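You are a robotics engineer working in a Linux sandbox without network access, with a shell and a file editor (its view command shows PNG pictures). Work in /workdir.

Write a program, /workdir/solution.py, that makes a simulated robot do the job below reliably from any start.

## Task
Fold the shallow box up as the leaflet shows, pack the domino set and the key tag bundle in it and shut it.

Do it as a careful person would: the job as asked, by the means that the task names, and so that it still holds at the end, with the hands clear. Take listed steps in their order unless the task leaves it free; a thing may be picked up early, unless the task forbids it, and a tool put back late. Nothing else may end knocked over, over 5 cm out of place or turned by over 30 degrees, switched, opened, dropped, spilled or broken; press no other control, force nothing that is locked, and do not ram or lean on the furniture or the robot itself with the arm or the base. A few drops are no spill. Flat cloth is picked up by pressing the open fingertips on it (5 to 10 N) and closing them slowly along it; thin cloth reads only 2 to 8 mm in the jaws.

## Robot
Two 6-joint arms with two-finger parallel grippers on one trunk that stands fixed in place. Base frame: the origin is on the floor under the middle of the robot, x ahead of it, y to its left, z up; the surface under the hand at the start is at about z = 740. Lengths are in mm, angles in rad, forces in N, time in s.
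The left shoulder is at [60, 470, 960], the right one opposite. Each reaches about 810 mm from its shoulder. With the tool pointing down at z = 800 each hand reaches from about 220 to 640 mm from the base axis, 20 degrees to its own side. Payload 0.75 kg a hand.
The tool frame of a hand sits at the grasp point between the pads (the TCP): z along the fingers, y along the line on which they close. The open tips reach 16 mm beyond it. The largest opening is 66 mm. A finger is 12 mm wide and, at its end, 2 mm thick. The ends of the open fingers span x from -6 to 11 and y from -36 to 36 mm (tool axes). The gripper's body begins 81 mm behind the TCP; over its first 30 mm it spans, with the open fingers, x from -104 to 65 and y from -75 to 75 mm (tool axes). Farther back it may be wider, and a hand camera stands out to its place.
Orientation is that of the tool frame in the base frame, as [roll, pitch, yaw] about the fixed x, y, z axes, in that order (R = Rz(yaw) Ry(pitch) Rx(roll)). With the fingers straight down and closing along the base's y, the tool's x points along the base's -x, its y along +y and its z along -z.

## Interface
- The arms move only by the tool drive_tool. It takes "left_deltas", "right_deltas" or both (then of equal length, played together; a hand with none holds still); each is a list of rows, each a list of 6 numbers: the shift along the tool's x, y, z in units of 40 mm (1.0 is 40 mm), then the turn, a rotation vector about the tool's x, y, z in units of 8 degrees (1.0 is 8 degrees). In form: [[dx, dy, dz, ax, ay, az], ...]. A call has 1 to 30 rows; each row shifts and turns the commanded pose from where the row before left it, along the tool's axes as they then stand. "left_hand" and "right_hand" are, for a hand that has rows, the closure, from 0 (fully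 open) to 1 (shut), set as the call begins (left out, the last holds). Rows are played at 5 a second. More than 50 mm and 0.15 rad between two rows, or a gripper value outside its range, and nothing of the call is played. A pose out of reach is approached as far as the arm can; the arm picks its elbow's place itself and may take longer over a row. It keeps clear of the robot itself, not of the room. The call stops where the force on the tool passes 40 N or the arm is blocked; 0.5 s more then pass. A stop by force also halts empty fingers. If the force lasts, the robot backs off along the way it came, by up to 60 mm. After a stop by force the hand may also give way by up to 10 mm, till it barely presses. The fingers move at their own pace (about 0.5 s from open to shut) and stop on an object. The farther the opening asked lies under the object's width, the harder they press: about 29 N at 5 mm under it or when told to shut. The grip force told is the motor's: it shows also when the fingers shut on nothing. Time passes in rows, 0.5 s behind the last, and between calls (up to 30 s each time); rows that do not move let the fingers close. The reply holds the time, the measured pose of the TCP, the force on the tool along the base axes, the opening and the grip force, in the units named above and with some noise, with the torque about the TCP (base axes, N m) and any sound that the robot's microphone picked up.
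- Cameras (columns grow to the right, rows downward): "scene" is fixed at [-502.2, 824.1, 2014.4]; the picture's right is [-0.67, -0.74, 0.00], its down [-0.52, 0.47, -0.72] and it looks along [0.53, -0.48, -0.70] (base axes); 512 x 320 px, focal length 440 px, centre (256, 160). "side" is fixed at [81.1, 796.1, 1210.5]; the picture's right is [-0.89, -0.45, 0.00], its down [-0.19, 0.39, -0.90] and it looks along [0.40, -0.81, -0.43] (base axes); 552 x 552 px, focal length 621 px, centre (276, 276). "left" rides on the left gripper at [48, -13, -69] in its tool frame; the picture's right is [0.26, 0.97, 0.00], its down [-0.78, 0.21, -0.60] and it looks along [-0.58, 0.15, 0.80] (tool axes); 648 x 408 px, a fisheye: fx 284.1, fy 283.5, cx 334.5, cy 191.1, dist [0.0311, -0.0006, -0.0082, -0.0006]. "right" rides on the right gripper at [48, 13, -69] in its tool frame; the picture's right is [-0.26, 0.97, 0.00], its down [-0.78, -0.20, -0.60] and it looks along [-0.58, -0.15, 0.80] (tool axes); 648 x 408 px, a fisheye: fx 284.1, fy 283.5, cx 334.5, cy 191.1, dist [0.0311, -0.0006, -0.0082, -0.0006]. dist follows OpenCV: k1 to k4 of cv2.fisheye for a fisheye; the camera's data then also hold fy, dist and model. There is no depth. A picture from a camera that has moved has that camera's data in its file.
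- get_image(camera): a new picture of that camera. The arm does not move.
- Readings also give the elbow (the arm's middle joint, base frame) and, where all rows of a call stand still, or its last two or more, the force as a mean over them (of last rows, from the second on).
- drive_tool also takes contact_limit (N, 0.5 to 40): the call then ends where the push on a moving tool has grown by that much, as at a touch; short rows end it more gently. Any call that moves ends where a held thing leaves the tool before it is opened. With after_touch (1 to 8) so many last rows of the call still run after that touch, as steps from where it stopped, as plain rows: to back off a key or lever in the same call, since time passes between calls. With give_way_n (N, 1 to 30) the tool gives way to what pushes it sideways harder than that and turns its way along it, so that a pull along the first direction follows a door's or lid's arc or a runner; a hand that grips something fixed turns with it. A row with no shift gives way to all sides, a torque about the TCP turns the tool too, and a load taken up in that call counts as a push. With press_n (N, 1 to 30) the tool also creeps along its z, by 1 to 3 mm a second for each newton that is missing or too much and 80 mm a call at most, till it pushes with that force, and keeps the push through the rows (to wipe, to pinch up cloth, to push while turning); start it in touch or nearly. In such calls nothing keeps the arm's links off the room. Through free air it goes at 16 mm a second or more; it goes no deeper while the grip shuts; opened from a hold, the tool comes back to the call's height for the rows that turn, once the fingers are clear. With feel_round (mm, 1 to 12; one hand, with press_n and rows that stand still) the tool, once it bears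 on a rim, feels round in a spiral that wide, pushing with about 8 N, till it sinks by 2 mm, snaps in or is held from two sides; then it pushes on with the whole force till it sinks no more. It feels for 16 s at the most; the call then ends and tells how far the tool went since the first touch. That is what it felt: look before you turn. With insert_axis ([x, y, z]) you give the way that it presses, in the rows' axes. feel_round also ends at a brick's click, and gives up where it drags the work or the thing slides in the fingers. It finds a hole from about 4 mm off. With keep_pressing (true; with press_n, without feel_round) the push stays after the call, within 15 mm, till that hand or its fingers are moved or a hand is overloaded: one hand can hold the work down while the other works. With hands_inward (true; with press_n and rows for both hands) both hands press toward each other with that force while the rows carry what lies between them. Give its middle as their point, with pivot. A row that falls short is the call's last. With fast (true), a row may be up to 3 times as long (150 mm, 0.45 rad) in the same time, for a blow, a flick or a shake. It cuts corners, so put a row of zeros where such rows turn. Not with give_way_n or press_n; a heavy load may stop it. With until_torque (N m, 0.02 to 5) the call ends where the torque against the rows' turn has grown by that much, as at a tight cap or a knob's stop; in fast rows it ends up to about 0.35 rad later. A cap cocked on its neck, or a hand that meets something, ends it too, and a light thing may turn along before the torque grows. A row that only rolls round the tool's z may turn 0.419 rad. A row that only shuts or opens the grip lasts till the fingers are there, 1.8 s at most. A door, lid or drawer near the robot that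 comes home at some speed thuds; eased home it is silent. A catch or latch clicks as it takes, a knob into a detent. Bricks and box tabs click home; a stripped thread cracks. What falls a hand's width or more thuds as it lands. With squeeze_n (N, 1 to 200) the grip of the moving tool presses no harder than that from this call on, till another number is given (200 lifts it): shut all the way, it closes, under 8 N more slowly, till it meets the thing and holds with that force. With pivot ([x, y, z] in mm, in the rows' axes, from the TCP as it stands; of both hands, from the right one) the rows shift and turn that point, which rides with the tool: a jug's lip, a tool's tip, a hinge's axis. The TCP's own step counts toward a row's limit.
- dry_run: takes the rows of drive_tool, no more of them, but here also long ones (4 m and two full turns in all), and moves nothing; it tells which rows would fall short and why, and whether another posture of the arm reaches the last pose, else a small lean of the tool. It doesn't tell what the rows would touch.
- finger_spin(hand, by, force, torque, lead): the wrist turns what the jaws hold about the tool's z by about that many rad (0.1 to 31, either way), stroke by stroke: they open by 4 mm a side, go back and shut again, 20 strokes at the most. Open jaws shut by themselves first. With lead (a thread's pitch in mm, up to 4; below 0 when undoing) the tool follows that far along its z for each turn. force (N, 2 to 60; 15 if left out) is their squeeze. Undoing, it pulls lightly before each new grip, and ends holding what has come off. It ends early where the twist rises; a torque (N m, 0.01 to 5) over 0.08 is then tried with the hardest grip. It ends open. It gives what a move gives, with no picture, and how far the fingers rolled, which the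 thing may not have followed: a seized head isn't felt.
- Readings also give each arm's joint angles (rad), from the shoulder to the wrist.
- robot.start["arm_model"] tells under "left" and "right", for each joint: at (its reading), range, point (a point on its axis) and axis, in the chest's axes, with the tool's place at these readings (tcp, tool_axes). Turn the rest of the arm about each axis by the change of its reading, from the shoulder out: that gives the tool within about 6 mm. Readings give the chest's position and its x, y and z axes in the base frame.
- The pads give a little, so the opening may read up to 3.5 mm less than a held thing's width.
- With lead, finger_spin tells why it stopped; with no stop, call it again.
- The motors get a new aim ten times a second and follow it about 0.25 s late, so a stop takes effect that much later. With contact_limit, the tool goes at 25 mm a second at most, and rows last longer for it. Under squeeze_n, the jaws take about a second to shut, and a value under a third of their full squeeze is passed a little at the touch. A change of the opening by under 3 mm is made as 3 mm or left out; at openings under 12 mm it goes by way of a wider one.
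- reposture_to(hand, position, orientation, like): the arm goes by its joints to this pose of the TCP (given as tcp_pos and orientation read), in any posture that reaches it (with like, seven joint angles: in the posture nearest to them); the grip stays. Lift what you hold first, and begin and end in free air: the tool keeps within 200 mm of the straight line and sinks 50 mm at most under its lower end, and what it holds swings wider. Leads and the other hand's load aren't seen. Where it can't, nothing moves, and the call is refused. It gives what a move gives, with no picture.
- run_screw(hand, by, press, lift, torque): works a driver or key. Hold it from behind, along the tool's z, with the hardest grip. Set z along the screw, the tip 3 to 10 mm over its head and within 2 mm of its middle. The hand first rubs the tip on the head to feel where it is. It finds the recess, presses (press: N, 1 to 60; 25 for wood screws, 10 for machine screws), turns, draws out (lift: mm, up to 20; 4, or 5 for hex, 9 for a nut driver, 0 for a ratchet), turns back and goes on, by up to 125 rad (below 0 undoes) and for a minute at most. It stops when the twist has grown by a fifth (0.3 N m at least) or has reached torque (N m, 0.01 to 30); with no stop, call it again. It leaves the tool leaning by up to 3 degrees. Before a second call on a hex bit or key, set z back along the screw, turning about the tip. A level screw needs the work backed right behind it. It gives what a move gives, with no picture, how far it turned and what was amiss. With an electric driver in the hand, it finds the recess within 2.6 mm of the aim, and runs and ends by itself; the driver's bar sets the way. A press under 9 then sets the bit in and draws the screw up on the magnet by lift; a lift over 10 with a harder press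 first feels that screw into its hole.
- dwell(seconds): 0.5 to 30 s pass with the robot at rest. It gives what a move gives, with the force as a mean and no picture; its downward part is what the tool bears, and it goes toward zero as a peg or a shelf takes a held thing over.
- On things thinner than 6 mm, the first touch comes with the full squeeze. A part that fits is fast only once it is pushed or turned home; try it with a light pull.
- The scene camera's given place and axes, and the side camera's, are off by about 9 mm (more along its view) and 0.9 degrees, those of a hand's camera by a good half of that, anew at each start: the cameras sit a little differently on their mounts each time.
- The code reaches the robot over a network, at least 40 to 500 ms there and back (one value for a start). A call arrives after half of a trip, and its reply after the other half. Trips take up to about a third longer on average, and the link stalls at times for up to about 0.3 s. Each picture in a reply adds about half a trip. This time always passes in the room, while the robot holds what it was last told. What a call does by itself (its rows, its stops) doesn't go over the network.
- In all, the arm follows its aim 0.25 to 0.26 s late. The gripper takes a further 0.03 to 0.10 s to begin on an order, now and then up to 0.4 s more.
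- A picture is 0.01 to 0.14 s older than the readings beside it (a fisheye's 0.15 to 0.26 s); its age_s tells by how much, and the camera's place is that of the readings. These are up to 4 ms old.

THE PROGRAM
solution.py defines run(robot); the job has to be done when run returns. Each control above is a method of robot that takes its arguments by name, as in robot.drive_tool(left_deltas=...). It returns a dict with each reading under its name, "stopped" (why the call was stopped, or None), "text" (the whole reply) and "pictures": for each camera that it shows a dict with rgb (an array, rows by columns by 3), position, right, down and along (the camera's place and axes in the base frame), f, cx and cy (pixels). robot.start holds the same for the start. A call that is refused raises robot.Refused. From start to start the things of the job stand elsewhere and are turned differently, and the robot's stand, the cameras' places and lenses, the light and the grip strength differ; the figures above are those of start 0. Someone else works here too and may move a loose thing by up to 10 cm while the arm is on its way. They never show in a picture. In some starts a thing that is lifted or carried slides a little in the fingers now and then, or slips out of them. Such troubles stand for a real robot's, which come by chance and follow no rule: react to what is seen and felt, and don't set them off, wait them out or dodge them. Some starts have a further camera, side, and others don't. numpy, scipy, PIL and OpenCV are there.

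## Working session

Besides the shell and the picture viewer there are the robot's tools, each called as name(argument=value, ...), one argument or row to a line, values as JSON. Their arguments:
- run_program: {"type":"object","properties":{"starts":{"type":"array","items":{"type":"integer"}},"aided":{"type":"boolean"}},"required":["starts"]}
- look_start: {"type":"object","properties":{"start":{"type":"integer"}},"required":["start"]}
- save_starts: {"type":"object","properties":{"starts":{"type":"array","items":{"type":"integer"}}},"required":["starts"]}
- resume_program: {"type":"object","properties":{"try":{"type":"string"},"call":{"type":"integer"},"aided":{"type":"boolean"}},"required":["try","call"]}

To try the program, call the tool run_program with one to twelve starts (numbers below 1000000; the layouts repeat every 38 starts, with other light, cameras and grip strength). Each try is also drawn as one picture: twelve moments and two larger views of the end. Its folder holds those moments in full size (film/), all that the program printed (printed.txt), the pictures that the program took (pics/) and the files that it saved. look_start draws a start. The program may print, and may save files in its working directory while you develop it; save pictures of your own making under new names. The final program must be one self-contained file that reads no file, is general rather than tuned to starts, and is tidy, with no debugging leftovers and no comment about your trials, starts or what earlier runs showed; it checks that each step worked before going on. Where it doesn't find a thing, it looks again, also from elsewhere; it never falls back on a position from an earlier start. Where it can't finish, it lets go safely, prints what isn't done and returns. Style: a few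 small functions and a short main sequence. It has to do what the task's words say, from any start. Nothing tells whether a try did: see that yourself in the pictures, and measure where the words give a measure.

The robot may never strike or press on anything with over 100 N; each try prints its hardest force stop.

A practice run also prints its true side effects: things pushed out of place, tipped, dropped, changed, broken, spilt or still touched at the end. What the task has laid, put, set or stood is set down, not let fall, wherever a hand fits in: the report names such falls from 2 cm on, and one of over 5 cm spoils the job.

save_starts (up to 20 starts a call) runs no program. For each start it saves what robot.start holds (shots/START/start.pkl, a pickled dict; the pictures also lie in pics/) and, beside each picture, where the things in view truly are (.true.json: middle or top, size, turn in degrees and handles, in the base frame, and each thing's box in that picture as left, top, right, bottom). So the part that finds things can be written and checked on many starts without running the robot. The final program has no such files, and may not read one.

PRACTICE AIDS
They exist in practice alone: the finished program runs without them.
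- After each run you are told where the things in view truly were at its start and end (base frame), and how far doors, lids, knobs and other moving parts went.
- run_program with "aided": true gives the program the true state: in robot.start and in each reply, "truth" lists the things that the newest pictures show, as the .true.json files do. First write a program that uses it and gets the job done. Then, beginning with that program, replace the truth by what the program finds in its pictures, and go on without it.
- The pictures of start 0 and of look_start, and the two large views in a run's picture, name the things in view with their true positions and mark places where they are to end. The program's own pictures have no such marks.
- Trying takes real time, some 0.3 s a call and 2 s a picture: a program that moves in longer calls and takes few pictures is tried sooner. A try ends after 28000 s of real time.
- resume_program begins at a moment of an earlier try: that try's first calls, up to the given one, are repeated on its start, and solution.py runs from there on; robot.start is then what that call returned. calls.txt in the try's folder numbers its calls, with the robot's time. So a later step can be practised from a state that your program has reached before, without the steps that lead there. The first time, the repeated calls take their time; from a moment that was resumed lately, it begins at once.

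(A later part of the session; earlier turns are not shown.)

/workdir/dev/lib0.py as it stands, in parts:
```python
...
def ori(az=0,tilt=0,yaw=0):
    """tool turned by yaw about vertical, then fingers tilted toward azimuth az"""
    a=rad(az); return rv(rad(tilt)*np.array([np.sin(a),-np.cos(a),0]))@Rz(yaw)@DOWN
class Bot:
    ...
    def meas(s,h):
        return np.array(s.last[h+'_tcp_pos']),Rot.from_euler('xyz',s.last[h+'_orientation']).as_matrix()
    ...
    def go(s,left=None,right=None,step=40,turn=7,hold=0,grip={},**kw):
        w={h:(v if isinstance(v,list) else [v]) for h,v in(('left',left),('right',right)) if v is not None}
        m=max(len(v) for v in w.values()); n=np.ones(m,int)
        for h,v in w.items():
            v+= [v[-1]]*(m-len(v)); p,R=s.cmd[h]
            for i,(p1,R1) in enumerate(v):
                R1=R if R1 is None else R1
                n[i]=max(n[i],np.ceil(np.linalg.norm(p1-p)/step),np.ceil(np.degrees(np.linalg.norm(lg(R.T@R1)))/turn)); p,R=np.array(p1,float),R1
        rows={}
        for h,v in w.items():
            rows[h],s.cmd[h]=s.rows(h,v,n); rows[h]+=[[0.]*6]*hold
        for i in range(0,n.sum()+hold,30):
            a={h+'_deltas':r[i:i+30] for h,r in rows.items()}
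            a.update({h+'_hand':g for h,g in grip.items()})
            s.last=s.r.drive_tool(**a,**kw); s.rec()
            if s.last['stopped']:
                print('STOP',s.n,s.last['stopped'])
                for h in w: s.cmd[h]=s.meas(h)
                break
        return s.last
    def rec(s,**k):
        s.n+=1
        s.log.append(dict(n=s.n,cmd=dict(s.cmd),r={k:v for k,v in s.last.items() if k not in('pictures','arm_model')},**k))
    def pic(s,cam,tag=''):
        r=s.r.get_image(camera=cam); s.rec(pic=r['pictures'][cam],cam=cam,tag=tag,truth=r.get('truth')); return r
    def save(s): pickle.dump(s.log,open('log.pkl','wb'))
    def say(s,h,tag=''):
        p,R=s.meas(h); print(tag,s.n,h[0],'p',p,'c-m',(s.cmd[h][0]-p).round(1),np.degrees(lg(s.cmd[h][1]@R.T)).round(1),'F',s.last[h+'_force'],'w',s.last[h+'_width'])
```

View /workdir/v/a.png

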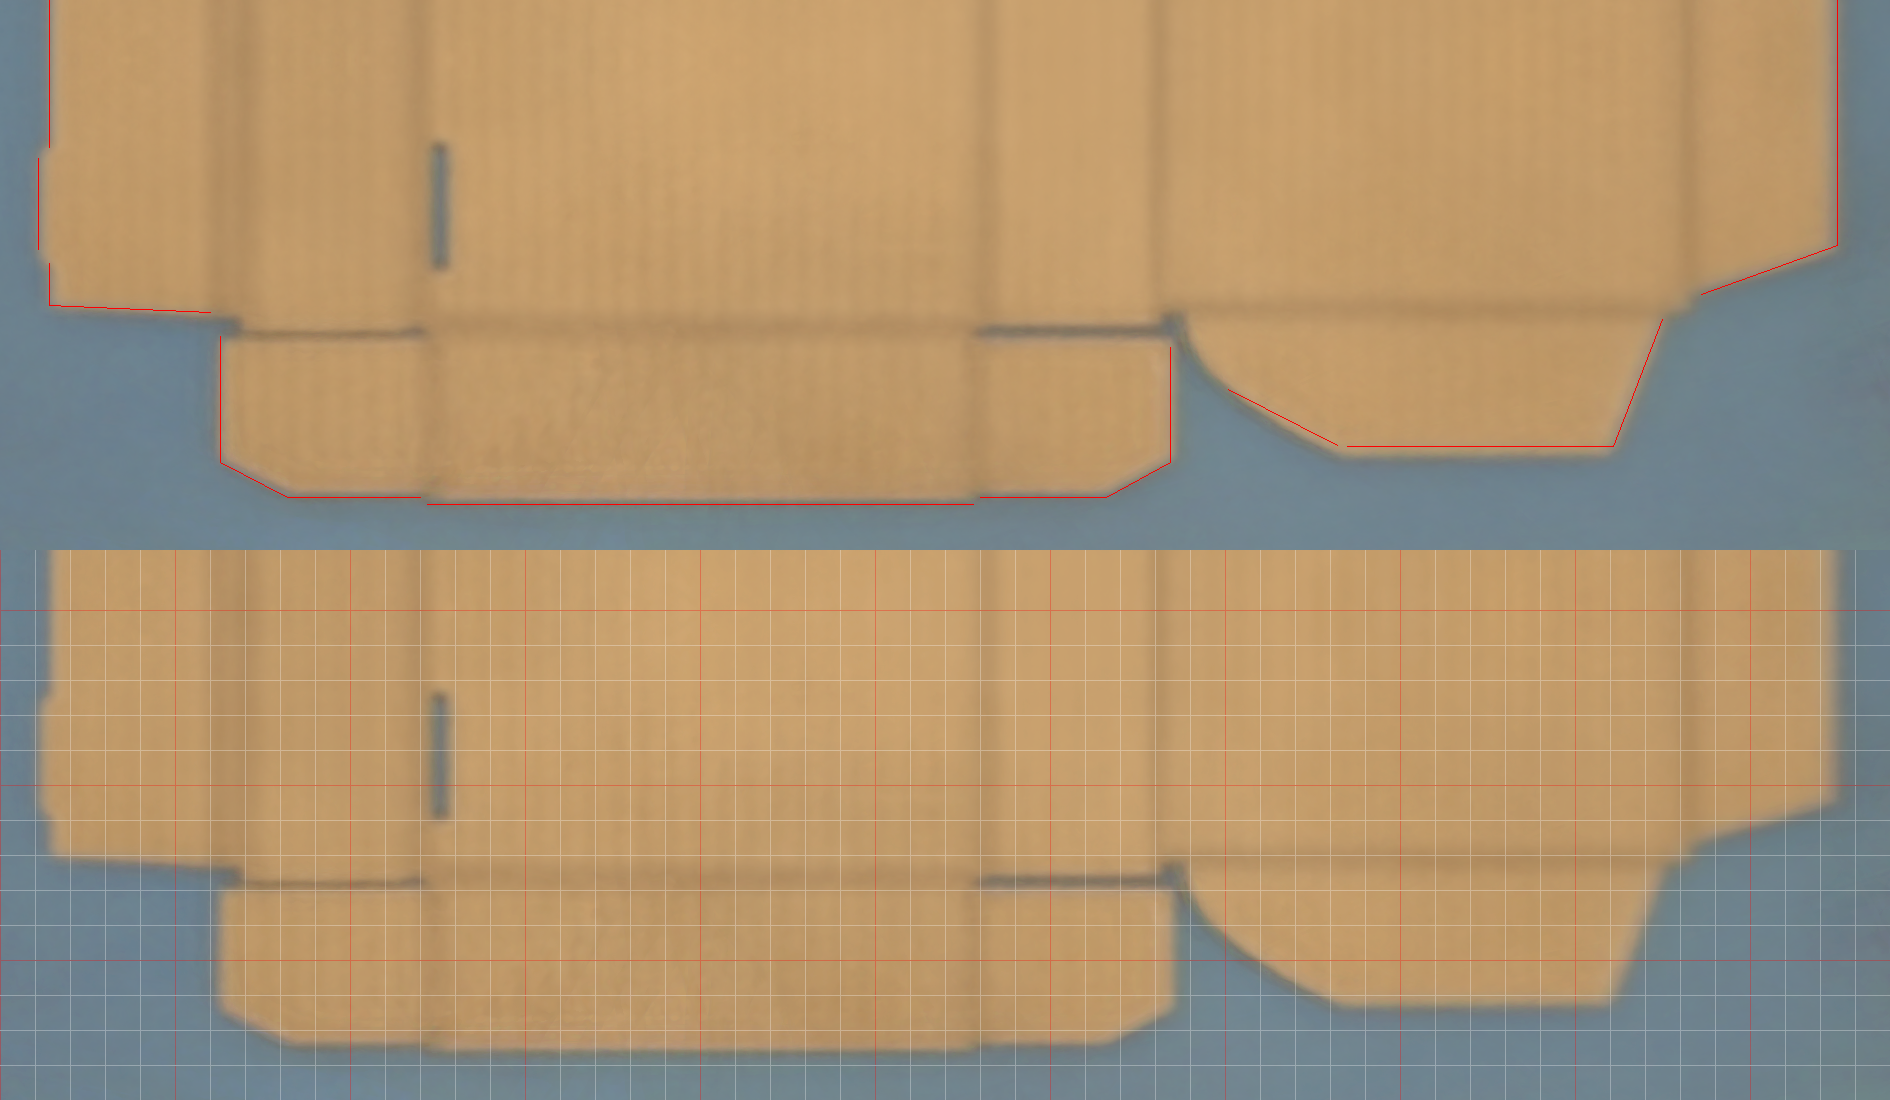

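```bash
cd /workdir; cat >> dev/lib0.py <<'E'
def tip(p,R,y=0): return (np.array(p,float)-R@[2.5,y,16],R)
def angles(r):
    ab=lambda n:''.join(w[0] for w in n.split()[2:]).upper() if n!='shallow box lid' else 'lid'
    o={ab(t['name']):round(t['now']) for t in r['truth'] if 'now' in t}
    b=[t for t in r['truth'] if t['name']=='shallow box']
    return ' '.join(f'{k}{v}' for k,v in sorted(o.items()) if abs(v)>0)+(f" box{b[0]['centre']} {b[0]['yaw']} {b[0]['tilt']}" if b else '')
E
sed -i "s/            if s.last\['stopped'\]:/            assert 'out of reach' not in s.last['text'],s.last['text'][-400:]\n            if s.last['stopped']:/; s/print('STOP',s.n,s.last\['stopped'\])/print('STOP',s.n,s.last['stopped'][:70])/" dev/lib0.py
cat > dev/e2.py <<'E'
def run(robot):
    b=Bot(robot)
    def look(tag,cam='side'):
        r=b.pic(cam,tag); p,R=b.meas('right'); print(tag,b.n,(p+R@[2.5,-35,16]).round(1),b.last['right_force'],angles(r))
    try:
        RL=ori(-60,35,-60); RR=ori(90,45,0)
        b.go(left=tip([425,40,775],RL),right=tip([421,-182,800],RR,-35),grip={'left':1},hold=1)
        b.go(right=tip([421,-182,760],RR,-35),hold=1)
        b.go(left=tip([425,40,725],RL),step=4,contact_limit=8); b.say('left')
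        b.go(left=(b.cmd['left'][0]-[0,0,3],None),hold=2); b.say('left')
        b.go(right=tip([421,-182,725],RR,-35),step=4,contact_limit=4); b.say('right')
        look('down','right')
        for i in range(8):
            b.go(right=(b.cmd['right'][0]+[0,4,0],None),hold=1); look('in','right' if i%2 else 'side')
        for i in range(4):
            b.go(right=(b.cmd['right'][0]+[0,3,4],None),hold=1); look('up','right' if i%2 else 'side')
    finally: b.save()
E
cat dev/lib0.py dev/e2.py > solution.py
cat > tools/sheet.py <<'E'
import sys,pickle,glob,numpy as np
from PIL import Image, ImageDraw
def sheet(run,sel=None,nc=3,w=520,out='v/a.png',crop=None,cams=None):
    d=sorted(glob.glob(f'runs/{run}*'))[-1]; L=pickle.load(open(d+'/log.pkl','rb'))
    P=[l for l in L if 'pic' in l and (sel is None or l['n'] in sel) and (cams is None or l['cam'] in cams)]
    h=w*408//648; im=Image.new('RGB',(w*nc,h*-(-len(P)//nc)))
    for i,l in enumerate(P):
        a=Image.fromarray(l['pic']['rgb'])
        if l['cam'] in('left','right'): a=a.rotate(180)
        elif l['cam']=='side': a=a.crop(crop or (90,170,490,422))
        a=a.resize((w,h),Image.LANCZOS); ImageDraw.Draw(a).text((3,3),f"{l['n']} {l['tag']}",fill='yellow',font_size=14); im.paste(a,(w*(i%nc),h*(i//nc)))
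    im.save(out)
if __name__=='__main__': sheet(sys.argv[1],**eval('dict('+' '.join(sys.argv[2:])+')'))
E
```

```text
(no output)
```

run_program(
  starts=[0],
  aided=true,
)

```text
start 0: the program ran to its end; ended at 26 s after 30 calls; force stops 0; side effects: flat box is still touched; picture: runs/005_start0/film.png
truly, at the start (base frame, mm): shallow box middle [425.0, 19.0, 741.0], turned -1.0 degrees; domino set middle [440.0, -317.0, 753.0], turned -164.0 degrees; shallow box inside top [425.0, 21.0, 743.0], turned -1.0 degrees; key tag bundle middle [505.0, 373.0, 752.0], turned 163.0 degrees; shallow box left front ear middle [321.0, -86.0, 741.0], turned to -0.0 degrees (shut 90.0, open 0.0); shallow box front wall middle [423.0, -87.0, 741.0], turned to -0.0 degrees (shut 90.0, open 0.0); shallow box wall top middle [422.0, -116.0, 741.0], turned to -0.0 degrees (shut 90.0, open 0.0); shallow box inner wall middle [421.0, -144.0, 741.0], turned to 0.0 degrees (shut 90.0, open 0.0); shallow box left side middle [323.0, 22.0, 741.0], turned to -0.0 degrees (shut 90.0, open 0.0); shallow box right front ear middle [524.0, -90.0, 741.0], turned to -0.0 degrees (shut 90.0, open 0.0); shallow box left back ear middle [326.0, 128.0, 741.0], turned to 0.0 degrees (shut 90.0, open 0.0); shallow box right side middle [527.0, 17.0, 741.0], turned to -0.0 degrees (shut 90.0, open 0.0); shallow box back wall middle [427.0, 126.0, 741.0], turned to -0.0 degrees (shut 90.0, open 0.0); shallow box left lid wing middle [339.0, 233.0, 741.0], turned to 0.0 degrees (shut 90.0, open 0.0); shallow box lid middle [430.0, 228.0, 741.0], turned to 0.0 degrees (shut 90.0, open 0.0); shallow box right back ear middle [529.0, 123.0, 741.0], turned to 0.0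 degrees (shut 90.0, open 0.0)
truly, at the end (base frame, mm): shallow box middle [428.0, 22.0, 741.0], turned -1.0 degrees; domino set middle [440.0, -317.0, 753.0], turned -164.0 degrees; shallow box inside top [428.0, 24.0, 743.0], turned -1.0 degrees; key tag bundle middle [505.0, 373.0, 752.0], turned 163.0 degrees; shallow box wall top middle [425.0, -113.0, 742.0], turned to -0.0 degrees (shut 90.0, open 0.0); shallow box inner wall middle [424.0, -141.0, 741.0], turned to 0.0 degrees (shut 90.0, open 0.0); shallow box front wall middle [425.0, -84.0, 742.0], turned to 0.0 degrees (shut 90.0, open 0.0); shallow box back wall middle [430.0, 129.0, 741.0], turned to -0.0 degrees (shut 90.0, open 0.0); shallow box left side middle [326.0, 24.0, 742.0], turned to 0.0 degrees (shut 90.0, open 0.0); shallow box right side middle [529.0, 20.0, 742.0], turned to 0.0 degrees (shut 90.0, open 0.0); shallow box left front ear middle [324.0, -83.0, 742.0], turned to 0.0 degrees (shut 90.0, open 0.0); shallow box right front ear middle [527.0, -87.0, 742.0], turned to 0.0 degrees (shut 90.0, open 0.0); shallow box left back ear middle [328.0, 131.0, 742.0], turned to 0.0 degrees (shut 90.0, open 0.0); shallow box right back ear middle [531.0, 126.0, 742.0], turned to 0.0 degrees (shut 90.0, open 0.0); shallow box lid middle [432.0, 231.0, 741.0], turned to 0.0 degrees (shut 90.0, open 0.0); shallow box left lid wing middle [341.0, 236.0, 742.0], turned to 0.0 degrees (shut 90.0, open 0.0)
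truly, parts that move: shallow box left front ear turns from 90 (shut) to 0 (open) degrees: -0 at the start, -0 to -0 on the way, 0 at the end; shallow box front wall turns from 90 (shut) to 0 (open) degrees: -0 at the start, -0 to -0 on the way, 0 at the end; shallow box wall top turns from 90 (shut) to 0 (open) degrees: -0 at the start, -0 to -0 on the way, -0 at the end; shallow box inner wall turns from 90 (shut) to 0 (open) degrees: 0 at the start, 0 to 0 on the way, 0 at the end; shallow box left side turns from 90 (shut) to 0 (open) degrees: -0 at the start, -0 to -0 on the way, 0 at the end; shallow box right front ear turns from 90 (shut) to 0 (open) degrees: -0 at the start, -0 to -0 on the way, 0 at the end; shallow box left back ear turns from 90 (shut) to 0 (open) degrees: 0 at the start, 0 to 0 on the way, 0 at the end; shallow box right side turns from 90 (shut) to 0 (open) degrees: -0 at the start, -0 to -0 on the way, 0 at the end
STOP 3 stopped in row 11 (left hand): the force on the tool changed by as muc
 3 l p [422.3  43.4 762.7] c-m [0. 0. 0.] [0. 0. 0.] F [1.9, -1.4, 3.6] w 0.0
 4 l p [422.1  43.4 762.8] c-m [ 0.2  0.  -3.1] [-0.2 -0.1 -0.1] F [1.3, 0.3, 1.1] w 0.0
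STOP 5 stopped in row 9 (right hand): the force on the tool changed by as muc
 5 r p [ 423.6 -166.9  777. ] c-m [0. 0. 0.] [0. 0. 0.] F [-1.7, -2.3, 4.9] w 65.4
down 6 [ 420.8 -179.9  740.8] [-1.7, -2.3, 4.9]  box[427.0, 17.0, 742.0] -1.0 0
in 8 [ 420.2 -175.4  741.5] [-1.4, -0.1, 0.9]  box[427.0, 17.0, 742.0] -1.0 0
in 10 [ 421.5 -171.8  743.3] [-1.7, -1.3, -0.1]  box[427.0, 17.0, 742.0] -1.0 0
in 12 [ 422.4 -167.6  743.8] [-2.4, -1.4, 1.2]  box[427.0, 17.0, 742.0] -1.0 0
in 14 [ 423.2 -163.9  743.9] [-3.0, -0.8, 2.0]  box[427.0, 18.0, 742.0] -1.0 0
in 16 [ 423.6 -161.   743.8] [-1.3, -1.6, 1.6]  box[427.0, 18.0, 742.0] -1.0 0
in 18 [ 424.6 -157.7  743.4] [-2.5, -1.8, 3.7]  box[428.0, 20.0, 742.0] -1.0 0
in 20 [ 424.1 -152.3  743.9] [-1.2, -1.7, 2.0]  box[428.0, 22.0, 742.0] -1.0 0
in 22 [ 424.1 -149.3  743.7] [-0.8, -0.9, 1.6]  box[428.0, 22.0, 742.0] -1.0 0
up 24 [ 423.  -147.7  743.8] [-1.0, -1.3, 0.9]  box[428.0, 22.0, 742.0] -1.0 0
up 26 [ 421.8 -146.3  743.5] [0.2, -1.8, 0.2]  box[428.0, 22.0, 741.0] -1.0 0
up 28 [ 417.6 -140.4  744.5] [-0.6, 0.0, -1.1]  box[428.0, 22.0, 741.0] -1.0 0
up 30 [ 417.2 -139.   745.4] [-1.0, -0.2, -1.4]  box[428.0, 22.0, 741.0] -1.0 0
```

```bash
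cd /workdir; python3 tools/sheet.py 005 'sel=[6,10,14,16,22,30]'
```

```text
(no output)
```

View /workdir/v/a.png

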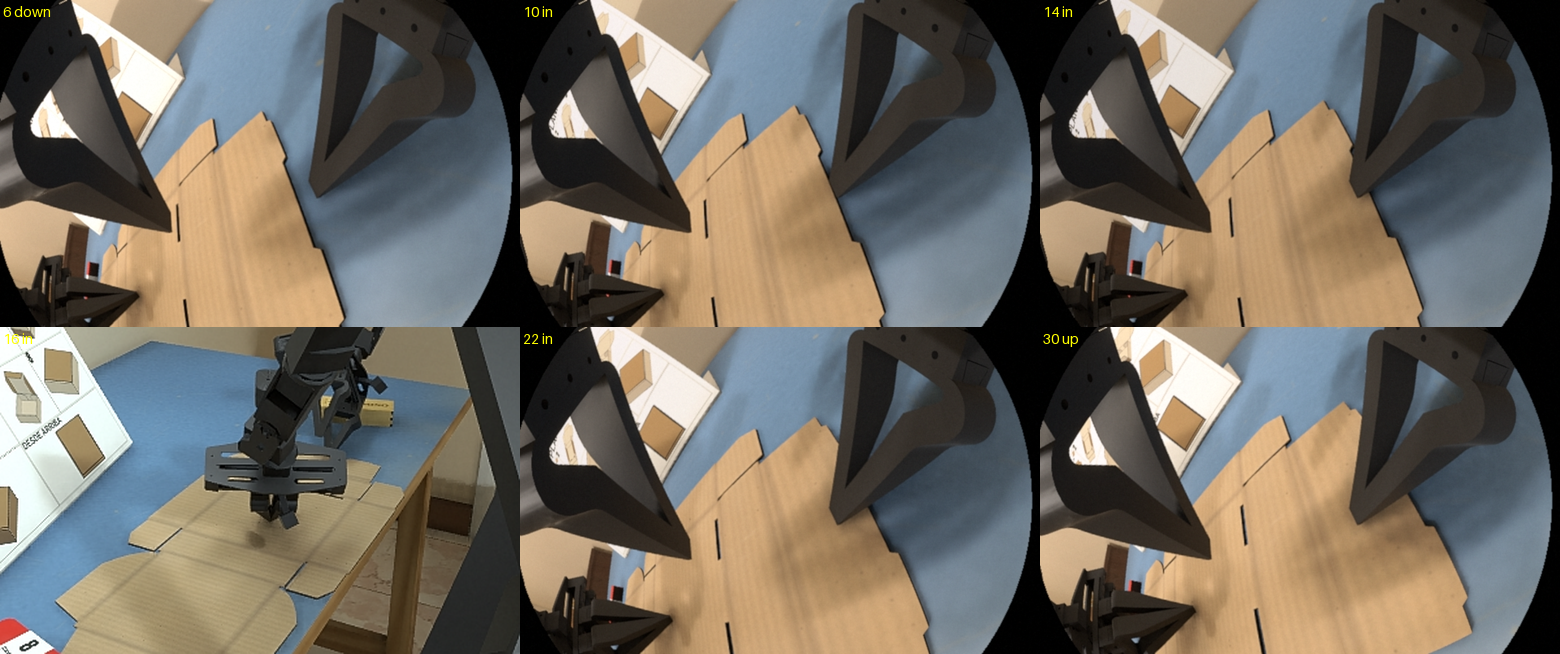

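```bash
cd /workdir; cat > dev/kin.py <<'E'
import numpy as np
from scipy.spatial.transform import Rotation as Rot
SIDE={'left':1,'right':-1}
UPPER,FORE,HAND,BEND=305.9,300.,199.8,0.1974
QLO=np.array([-3.05,-1.81,0.035,-3.05,-1.83,-3.05]); QHI=np.array([3.05,1.22,3.1,3.05,2.19,3.05])
def rot(i,a):
    c,s=np.cos(a),np.sin(a); R=np.eye(3); j,k=(i+1)%3,(i+2)%3
    R[j,j]=R[k,k]=c; R[k,j]=s; R[j,k]=-s; return R
TOOL=np.array([[0,0,1.],[0,1,0],[-1,0,0]])
def fk(h,q):
    s=SIDE[h]; o=np.array([60.,470*s,960]); R=rot(2,-s*q[0]); ax=[np.array([0,0,-s*1.]),R[:,1],R[:,1]]
    e=o+R@rot(1,q[1]+BEND)@[0,0,UPPER]; R=R@rot(1,q[1]+q[2]-np.pi/2); w=e+R[:,0]*FORE
    ax.append(-s*R[:,0]); R=R@rot(0,-s*q[3]); ax.append(R[:,1]); R=R@rot(1,q[4]); ax.append(-s*R[:,0]); R=R@rot(0,-s*q[5])
    return w+R[:,0]*HAND,R@TOOL,np.array([o,o,e,w,w,w]),np.array(ax)
def jac(h,q,p=None):
    t,R,o,ax=fk(h,q); return np.r_[np.cross(ax,(t if p is None else p)-o).T,ax.T]
def ik(h,p,R,near=None):
    s=SIDE[h]; w=p-R[:,2]*HAND-[60,470*s,960]; d=np.linalg.norm(w)
    if d>UPPER+FORE-1: return None
    q0=-s*np.arctan2(w[1],w[0]); up=np.pi/2-np.arctan2(w[2],np.hypot(w[0],w[1]))-np.arccos((UPPER**2+d*d-FORE**2)/(2*UPPER*d))
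    q1=up-BEND; q2=np.pi-np.arccos((UPPER**2+FORE**2-d*d)/(2*UPPER*FORE))+BEND
    M=(rot(2,-s*q0)@rot(1,q1+q2-np.pi/2)).T@R@TOOL.T
    b=np.arccos(np.clip(M[0,0],-1,1)); a=-s*np.arctan2(M[1,0],-M[2,0]); c=-s*np.arctan2(M[0,1],M[0,2])
    wr=lambda x:(x+np.pi)%(2*np.pi)-np.pi
    Q=np.array([[q0,q1,q2,a,b,c],[q0,q1,q2,wr(a+np.pi),-b,wr(c+np.pi)]])
    return Q[0] if near is None else Q[np.abs(Q-near).sum(1).argmin()]
def joints(r,h): return np.delete(r[h+'_joint angles'],2)
E
python3 - <<'E'
import sys; sys.path.insert(0,'dev')
from kin import *
import pickle
np.set_printoptions(precision=2,suppress=True,linewidth=150)
D=[]
for run in ('004','005'):
  L=pickle.load(open(f'runs/{run}_start0/log.pkl','rb'))
  for l in L:
    if 'pic' in l: continue
    r=l['r']
    for h in SIDE:
        q=joints(r,h); p,R,_,_=fk(h,q); pm=np.array(r[h+'_tcp_pos']); Rm=Rot.from_euler('xyz',r[h+'_orientation']).as_matrix()
        e=np.r_[p-pm,np.degrees(Rot.from_matrix(R@Rm.T).as_rotvec())]
        if abs(e).max()>1.2: print('fk',l['n'],h,e,ik(h,pm,Rm,q)-q)
        if (run=='004' and h=='right' and (l['n']>=57 or 28<l['n']<39)) or (run=='004' and h=='left' and l['n']<20) or (run=='005' and h=='right'):
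            dq=ik(h,*l['cmd'][h],q)-ik(h,pm,Rm,q); J=jac(h,q); J[:3]/=1000
            tau=-J.T@np.r_[r.get(h+'_mean force',r[h+'_force']),r[h+'_ft_torque']]
            D.append(np.r_[dq*1000,tau]); print(run,l['n'],h[0],dq*1000,tau) if l['n']%2 else 0
D=np.array(D)
for j in range(6): print(j,np.polyfit(D[:,j]/1000,D[:,6+j],1),np.corrcoef(D[:,j],D[:,6+j])[0,1])
L=pickle.load(open(f'runs/004_start0/log.pkl','rb'))
for n in range(44,48):
    r=L[n-1]['r'];h='right';q=joints(r,h);J=jac(h,q); J[:3]/=1000
    print(q*1000,-J.T@np.r_[r[h+'_mean force'],r[h+'_ft_torque']],1000*np.linalg.solve(J,[0,0,-.005,0,0,0]))
E
```

```text
004 1 l [  6.28  -9.42  -1.68 -13.54   6.08   8.5 ] [ 0.05 -0.05  0.5   0.07  0.27 -0.01]
004 3 l [  5.23   1.88  -3.77 -10.54   1.46   5.68] [-0.07 -0.05  0.12 -0.13  0.06  0.01]
004 5 l [  6.09   1.71  -3.66 -11.97   1.36   2.8 ] [ 0.02 -0.01 -0.07  0.01 -0.08  0.02]
004 7 l [  6.15   3.44  -5.27 -13.27   5.51   0.27] [ 0.09  0.02  0.09  0.04  0.13 -0.01]
004 29 r [  4.39  14.2  -16.37  -7.89  -0.49   5.52] [ 0.05 -0.07 -0.67  0.02 -0.49  0.02]
004 31 r [ 4.39 10.14  0.67 -5.43  1.34  5.11] [0.04 0.47 0.46 0.01 0.12 0.01]
004 33 r [  3.74   8.65 -11.51  -5.43   3.87   5.56] [ 0.14 -0.16 -0.85  0.01 -0.53  0.01]
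004 35 r [ 0.38 10.15 -8.82  2.46 -8.07 -1.47] [-0.32 -0.15 -0.85  0.02 -0.56  0.05]
004 37 r [ -1.66 -11.52   3.58  27.95   0.09 -27.06] [ 0.04 -0.72  0.22 -0.02  0.18 -0.  ]
004 57 r [ -1.69  11.58 -13.59  -0.54  10.48  -5.55] [-0.05 -0.12 -0.71  0.1  -0.45 -0.01]
005 1 r [ -1.37   7.64   9.03   8.08  -7.78 -14.97] [-0.56  0.07 -0.24  0.03 -0.23  0.01]
fk 2 left [-0.55 -0.15 -1.21  0.1   0.1  -0.05] [-0. -0.  0.  0. -0. -0.]
005 3 r [ -1.13  10.9    4.73   0.5  -10.74  -8.79] [ 0.17 -0.07  0.09 -0.03  0.06 -0.  ]
005 5 r [ -0.03  39.32  -8.55  18.44 -13.87 -41.97] [ 0.38  1.62 -0.   -0.03 -0.4  -0.11]
005 7 r [-2.21  2.32  0.37  6.61 -0.49 -1.03] [-0.44  0.1  -0.38  0.06 -0.4  -0.04]
005 9 r [-0.19  6.59 -0.8   4.97 -0.21  2.33] [-0.07 -0.44 -0.84  0.22 -0.2  -0.02]
005 11 r [ 1.11  6.11  2.05  6.27 -2.85  3.68] [-0.27  0.09 -0.75  0.2  -0.4   0.02]
005 13 r [ 2.71  5.1   4.88  9.23 -4.02 -1.54] [-0.67  0.37 -0.71  0.13 -0.63 -0.02]
005 15 r [ 4.34  5.88  3.49 10.81 -2.48  0.24] [ 0.1   0.42 -0.33  0.12 -0.29  0.03]
005 17 r [ 6.51  4.41  4.53  9.89 -1.93  3.45] [-0.18  1.12 -0.35  0.07 -0.61 -0.04]
005 19 r [ 3.08  5.1   5.66 10.48 -0.93  0.15] [ 0.18  0.58 -0.25  0.08 -0.3  -0.01]
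005 21 r [ 5.4   5.23  4.18 11.15 -2.51 -0.01] [-0.02  0.51 -0.09  0.03 -0.3  -0.  ]
005 23 r [ 6.73 -2.22  1.91  6.53 -1.05  5.6 ] [ 0.07  0.11 -0.4   0.13 -0.22 -0.  ]
005 25 r [  8.34 -10.66   0.04   3.22   0.38   8.63] [ 0.67 -0.04 -0.22  0.11  0.09  0.01]
005 27 r [ -1.3  -17.34   1.14   3.95   0.03   5.54] [-0.19 -0.64 -0.49  0.08 -0.05 -0.04]
005 29 r [  1.26 -23.95   1.84   6.79  -0.97   5.3 ] [-0.26 -0.83 -0.7   0.15 -0.07 -0.01]
0 [25.52 -0.09] 0.3155212568912992
1 [28.44 -0.09] 0.6882365586442978
2 [23.15 -0.26] 0.3876711605531305
3 [1.96 0.04] 0.25273657010352957
4 [ 8.13 -0.18] 0.16599668585943017
5 [ 1.1 -0. ] 0.4233221520059817
[ 593.  517. 1984.  532.  487.   99.] [ 0.03  0.53  0.42 -0.04  0.03  0.01] [ -0.    13.42  -0.53  12.35 -11.11 -13.97]
[ 600.  527. 1984.  543.  475.   96.] [ 0.09  0.52  0.42 -0.06  0.05 -0.02] [  0.    13.52  -0.74  12.84 -10.94 -14.44]
[ 599.  531. 1986.  552.  469.   84.] [ 0.81  4.42  0.11  0.15 -0.91  0.07] [  0.    13.58  -0.84  13.18 -10.85 -14.78]
[ 597.  531. 1990.  564.  466.   72.] [ 1.36  8.01 -0.7   0.25 -2.07  0.02] [ -0.    13.63  -0.88  13.55 -10.78 -15.17]
```

```bash
cd /workdir; cat > dev/e3.py <<'E'
def run(robot):
    b=Bot(robot)
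    try:
        P={'left':tip([425,160,860],ori(-60,25,-30)),'right':tip([421,-182,860],ori(70,25,0))}
        for h,(p,R) in P.items():
            b.last=robot.reposture_to(hand=h,position=p.tolist(),orientation=Rot.from_matrix(R).as_euler('xyz').tolist()); b.cmd[h]=(p,R); b.rec(); b.say(h)
        print(b.last['text'][-300:])
        q0={h:ik(h,*P[h]) for h in P}
        seq=[0,1,2,3,4,5,6,7,8,7,6,5,4,3,2,1,0,-1,-2,8,8,-2,-2,8,4,8,-2,2,-2]
        for sg in ([1,1,1,1,1,1],[1,-1,1,-1,-1,1]):
          for k in seq:
            d=np.array(sg)*[6,8,6,12,8,12]*k/1000
            b.go(left=fk('left',q0['left']+d)[:2],right=fk('right',q0['right']+d)[:2],step=20,turn=3)
    finally: b.save()
E
cat dev/lib0.py dev/kin.py dev/e3.py > solution.py
```

```text
(no output)
```

run_program(
  starts=[0,3],
)

```text
start 0: the program ran to its end; ended at 62 s after 60 calls; force stops 0; side effects: none; picture: runs/006_start0/film.png
truly, at the start (base frame, mm): shallow box middle [425.0, 19.0, 741.0], turned -1.0 degrees; domino set middle [440.0, -317.0, 753.0], turned -164.0 degrees; shallow box inside top [425.0, 21.0, 743.0], turned -1.0 degrees; key tag bundle middle [505.0, 373.0, 752.0], turned 163.0 degrees; shallow box left front ear middle [321.0, -86.0, 741.0], turned to -0.0 degrees (shut 90.0, open 0.0); shallow box front wall middle [423.0, -87.0, 741.0], turned to -0.0 degrees (shut 90.0, open 0.0); shallow box wall top middle [422.0, -116.0, 741.0], turned to -0.0 degrees (shut 90.0, open 0.0); shallow box inner wall middle [421.0, -144.0, 741.0], turned to 0.0 degrees (shut 90.0, open 0.0); shallow box left side middle [323.0, 22.0, 741.0], turned to -0.0 degrees (shut 90.0, open 0.0); shallow box right front ear middle [524.0, -90.0,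 741.0], turned to -0.0 degrees (shut 90.0, open 0.0); shallow box left back ear middle [326.0, 128.0, 741.0], turned to 0.0 degrees (shut 90.0, open 0.0); shallow box right side middle [527.0, 17.0, 741.0], turned to -0.0 degrees (shut 90.0, open 0.0); shallow box back wall middle [427.0, 126.0, 741.0], turned to -0.0 degrees (shut 90.0, open 0.0); shallow box left lid wing middle [339.0, 233.0, 741.0], turned to 0.0 degrees (shut 90.0, open 0.0); shallow box lid middle [430.0, 228.0, 741.0], turned to 0.0 degrees (shut 90.0, open 0.0); shallow box right back ear middle [529.0, 123.0, 741.0], turned to 0.0 degrees (shut 90.0, open 0.0)
truly, at the end (base frame, mm): shallow box middle [425.0, 19.0, 741.0], turned -1.0 degrees; domino set middle [440.0, -317.0, 753.0], turned -164.0 degrees; shallow box inside top [425.0, 21.0, 743.0], turned -1.0 degrees; key tag bundle middle [505.0, 373.0, 752.0], turned 163.0 degrees; shallow box back wall middle [427.0, 126.0, 741.0], turned to -0.0 degrees (shut 90.0, open 0.0); shallow box inner wall middle [421.0, -144.0, 741.0], turned to 0.0 degrees (shut 90.0, open 0.0); shallow box lid middle [430.0, 228.0, 741.0], turned to 0.0 degrees (shut 90.0, open 0.0); shallow box wall top middle [422.0, -116.0, 741.0], turned to -0.0 degrees (shut 90.0, open 0.0); shallow box left back ear middle [326.0, 128.0, 741.0], turned to 0.0 degrees (shut 90.0, open 0.0); shallow box left lid wing middle [339.0, 233.0, 741.0], turned to 0.0 degrees (shut 90.0, open 0.0); shallow box front wall middle [423.0, -87.0, 741.0], turned to -0.0 degrees (shut 90.0, open 0.0); shallow box right lid wing middle [521.0, 229.0, 741.0], turned to 0.0 degrees (shut 90.0, open 0.0); shallow box right back ear middle [529.0, 123.0, 741.0], turned to 0.0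 degrees (shut 90.0, open 0.0); shallow box left front ear middle [321.0, -86.0, 741.0], turned to -0.0 degrees (shut 90.0, open 0.0); shallow box right front ear middle [524.0, -90.0, 741.0], turned to -0.0 degrees (shut 90.0, open 0.0); shallow box lid flap middle [432.0, 324.0, 741.0], turned to 0.0 degrees (shut 90.0, open 0.0)
truly, parts that move: shallow box left front ear turns from 90 (shut) to 0 (open) degrees: -0 at the start, -0 to -0 on the way, -0 at the end; shallow box front wall turns from 90 (shut) to 0 (open) degrees: -0 at the start, -0 to -0 on the way, -0 at the end; shallow box wall top turns from 90 (shut) to 0 (open) degrees: -0 at the start, -0 to -0 on the way, -0 at the end; shallow box inner wall turns from 90 (shut) to 0 (open) degrees: 0 at the start, 0 to 0 on the way, 0 at the end; shallow box left side turns from 90 (shut) to 0 (open) degrees: -0 at the start, -0 to -0 on the way, -0 at the end; shallow box right front ear turns from 90 (shut) to 0 (open) degrees: -0 at the start, -0 to -0 on the way, -0 at the end; shallow box left back ear turns from 90 (shut) to 0 (open) degrees: 0 at the start, 0 to 0 on the way, 0 at the end; shallow box right side turns from 90 (shut) to 0 (open) degrees: -0 at the start, -0 to -0 on the way, -0 at the end
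 1 l p [421.5 164.6 873.1] c-m [2.2 0.2 2.3] [-0.4 -0.7  0.3] F [0.6, -1.1, 1.3] w 65.9
 2 r p [ 417.5 -189.9  861.6] c-m [ 3.7  1.5 13.3] [ 1.1 -1.9 -0.3] F [1.6, 1.2, -2.1] w 65.9
e: [1.6, 1.2, -2.1]
right_ft_torque: [-0.02, 0.04, 0.03]
right_width: 65.9
right_grip_force: 0.0
right_joint angles: [0.546, 0.326, 0.0, 1.887, 0.447, 0.668, 0.229]
right_elbow: [189.9, -391.0, 1225.1]
chest position: [0.0, -0.1, 959.9]
chest axes: [[1.0, 0.0, 0.0], [0.0, 1.0, 0.0], [0.0, 0.0, 1.0]]

start 3: the program ran to its end; ended at 60 s after 60 calls; force stops 0; side effects: none; picture: runs/006_start3/film.png
truly, at the start (base frame, mm): shallow box middle [431.0, -98.0, 741.0], turned -1.0 degrees; domino set middle [525.0, -395.0, 753.0], turned -78.0 degrees; shallow box inside top [431.0, -96.0, 743.0], turned -1.0 degrees; key tag bundle middle [453.0, 314.0, 752.0], turned -81.0 degrees; shallow box left back ear middle [331.0, 10.0, 741.0], turned to 0.0 degrees (shut 90.0, open 0.0); shallow box left lid wing middle [343.0, 115.0, 741.0], turned to 0.0 degrees (shut 90.0, open 0.0); shallow box inner wall middle [428.0, -261.0, 741.0], turned to 0.0 degrees (shut 90.0, open 0.0); shallow box wall top middle [429.0, -233.0, 741.0], turned to -0.0 degrees (shut 90.0, open 0.0); shallow box back wall middle [432.0, 9.0, 741.0], turned to -0.0 degrees (shut 90.0, open 0.0); shallow box lid middle [434.0, 110.0, 741.0], turned to 0.0 degrees (shut 90.0, open 0.0); shallow box front wall middle [429.0, -205.0, 741.0], turned to -0.0 degrees (shut 90.0, open 0.0); shallow box left front ear middle [328.0, -204.0, 741.0], turned to -0.0 degrees (shut 90.0, open 0.0); shallow box right front ear middle [531.0, -207.0, 741.0], turned to -0.0 degrees (shut 90.0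, open 0.0); shallow box left side middle [329.0, -96.0, 741.0], turned to -0.0 degrees (shut 90.0, open 0.0); shallow box lid flap middle [435.0, 207.0, 741.0], turned to 0.0 degrees (shut 90.0, open 0.0); shallow box right lid wing middle [525.0, 112.0, 741.0], turned to 0.0 degrees (shut 90.0, open 0.0)
truly, at the end (base frame, mm): shallow box middle [431.0, -98.0, 741.0], turned -1.0 degrees; domino set middle [525.0, -395.0, 753.0], turned -78.0 degrees; shallow box inside top [431.0, -96.0, 743.0], turned -1.0 degrees; key tag bundle middle [453.0, 314.0, 752.0], turned -81.0 degrees; shallow box front wall middle [429.0, -205.0, 741.0], turned to -0.0 degrees (shut 90.0, open 0.0); shallow box lid flap middle [435.0, 207.0, 741.0], turned to 0.0 degrees (shut 90.0, open 0.0); shallow box wall top middle [429.0, -233.0, 741.0], turned to -0.0 degrees (shut 90.0, open 0.0); shallow box lid middle [434.0, 110.0, 741.0], turned to 0.0 degrees (shut 90.0, open 0.0); shallow box inner wall middle [428.0, -261.0, 741.0], turned to 0.0 degrees (shut 90.0, open 0.0); shallow box left front ear middle [328.0, -204.0, 741.0], turned to -0.0 degrees (shut 90.0, open 0.0); shallow box left lid wing middle [343.0, 115.0, 741.0], turned to 0.0 degrees (shut 90.0, open 0.0); shallow box right front ear middle [531.0, -207.0, 741.0], turned to -0.0 degrees (shut 90.0, open 0.0); shallow box right lid wing middle [525.0, 112.0, 741.0], turned to 0.0 degrees (shut 90.0, open 0.0); shallow box left side middle [329.0, -96.0, 741.0], turned to -0.0 degrees (shut 90.0, open 0.0); shallow box right side middle [532.0, -99.0, 741.0], turned to -0.0 degrees (shut 90.0, open 0.0); shallow box back wall middle [432.0, 9.0, 741.0], turned to -0.0 degrees (shut 90.0, open 0.0)
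truly, parts that move: shallow box left back ear turns from 90 (shut) to 0 (open) degrees: 0 at the start, 0 to 0 on the way, 0 at the end; shallow box left lid wing turns from 90 (shut) to 0 (open) degrees: 0 at the start, 0 to 0 on the way, 0 at the end; shallow box inner wall turns from 90 (shut) to 0 (open) degrees: 0 at the start, 0 to 0 on the way, 0 at the end; shallow box wall top turns from 90 (shut) to 0 (open) degrees: -0 at the start, -0 to -0 on the way, -0 at the end; shallow box back wall turns from 90 (shut) to 0 (open) degrees: -0 at the start, -0 to -0 on the way, -0 at the end; shallow box lid turns from 90 (shut) to 0 (open) degrees: 0 at the start, 0 to 0 on the way, 0 at the end; shallow box front wall turns from 90 (shut) to 0 (open) degrees: -0 at the start, -0 to -0 on the way, -0 at the end; shallow box left front ear turns from 90 (shut) to 0 (open) degrees: -0 at the start, -0 to -0 on the way, -0 at the end
 1 l p [421.  166.3 861.2] c-m [ 2.7 -1.5 14.2] [-1.2 -2.   0. ] F [2.7, -1.9, -2.3] w 66.1
 2 r p [ 420.3 -189.9  872.5] c-m [0.9 1.5 2.4] [ 0.5 -0.2  0. ] F [-0.5, 0.6, 1.1] w 66.1
e: [-0.5, 0.6, 1.1]
right_ft_torque: [-0.04, 0.05, 0.02]
right_width: 66.1
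right_grip_force: 0.0
right_joint angles: [0.546, 0.298, 0.0, 1.895, 0.442, 0.656, 0.234]
right_elbow: [184.0, -395.1, 1229.1]
chest position: [0.3, -0.0, 960.0]
chest axes: [[1.0, 0.0, 0.0], [0.0, 1.0, 0.0], [0.0, 0.0, 1.0]]
```

```bash
cd /workdir; cat > tools/plot.py <<'E'
import numpy as np, cv2
COL=[(200,0,0),(0,0,220),(0,150,0),(0,150,220),(180,0,180),(90,90,90)]
def panel(series,w=400,h=260,title='',line=True):
    im=np.full((h,w,3),255,'u1'); X=np.concatenate([s[0] for s in series]); Y=np.concatenate([s[1] for s in series])
    x0,x1,y0,y1=X.min(),X.max()+1e-9,Y.min(),Y.max()+1e-9
    f=lambda x,y:(int(35+(x-x0)/(x1-x0)*(w-45)),int(h-20-(y-y0)/(y1-y0)*(h-40)))
    if y0<0<y1: cv2.line(im,f(x0,0),f(x1,0),(200,200,200))
    for s,c in zip(series,COL*5):
        p=[f(x,y) for x,y in zip(*s)]
        if line: cv2.polylines(im,[np.array(p)],False,c,1,cv2.LINE_AA)
        for q in p: cv2.circle(im,q,2,c,-1)
    T=lambda t,p:cv2.putText(im,t,p,0,.4,(0,0,0),1,cv2.LINE_AA)
    T(title,(60,12));T(f'{y1:.1f}',(0,24));T(f'{y0:.1f}',(0,h-20));T(f'{x0:.1f}',(30,h-4));T(f'{x1:.1f}',(w-45,h-4)); return im
def grid(P,nc,out='v/a.png'):
    P=P+[P[0]*0+255]*(-len(P)%nc); cv2.imwrite(out,np.vstack([np.hstack(P[i:i+nc]) for i in range(0,len(P),nc)]))
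E
python3 - <<'E'
import sys,glob; sys.path[:0]=['dev','tools']
from kin import *
from plot import *
import pickle
S=[[] for j in range(6)]
for d in sorted(glob.glob('runs/*'))[-2:]:
    L=pickle.load(open(d+'/log.pkl','rb'))[2:]
    for h in SIDE:
        q=np.array([joints(l['r'],h) for l in L]); c=np.array([ik(h,*l['cmd'][h]) for l in L])
        for j in range(6): S[j].append((np.arange(len(L)),(c-q)[:,j]*1000))
grid([panel(S[j],w=560,title=f'joint {j} cmd-meas mrad') for j in range(6)],3)
E
```

```text
(no output)
```

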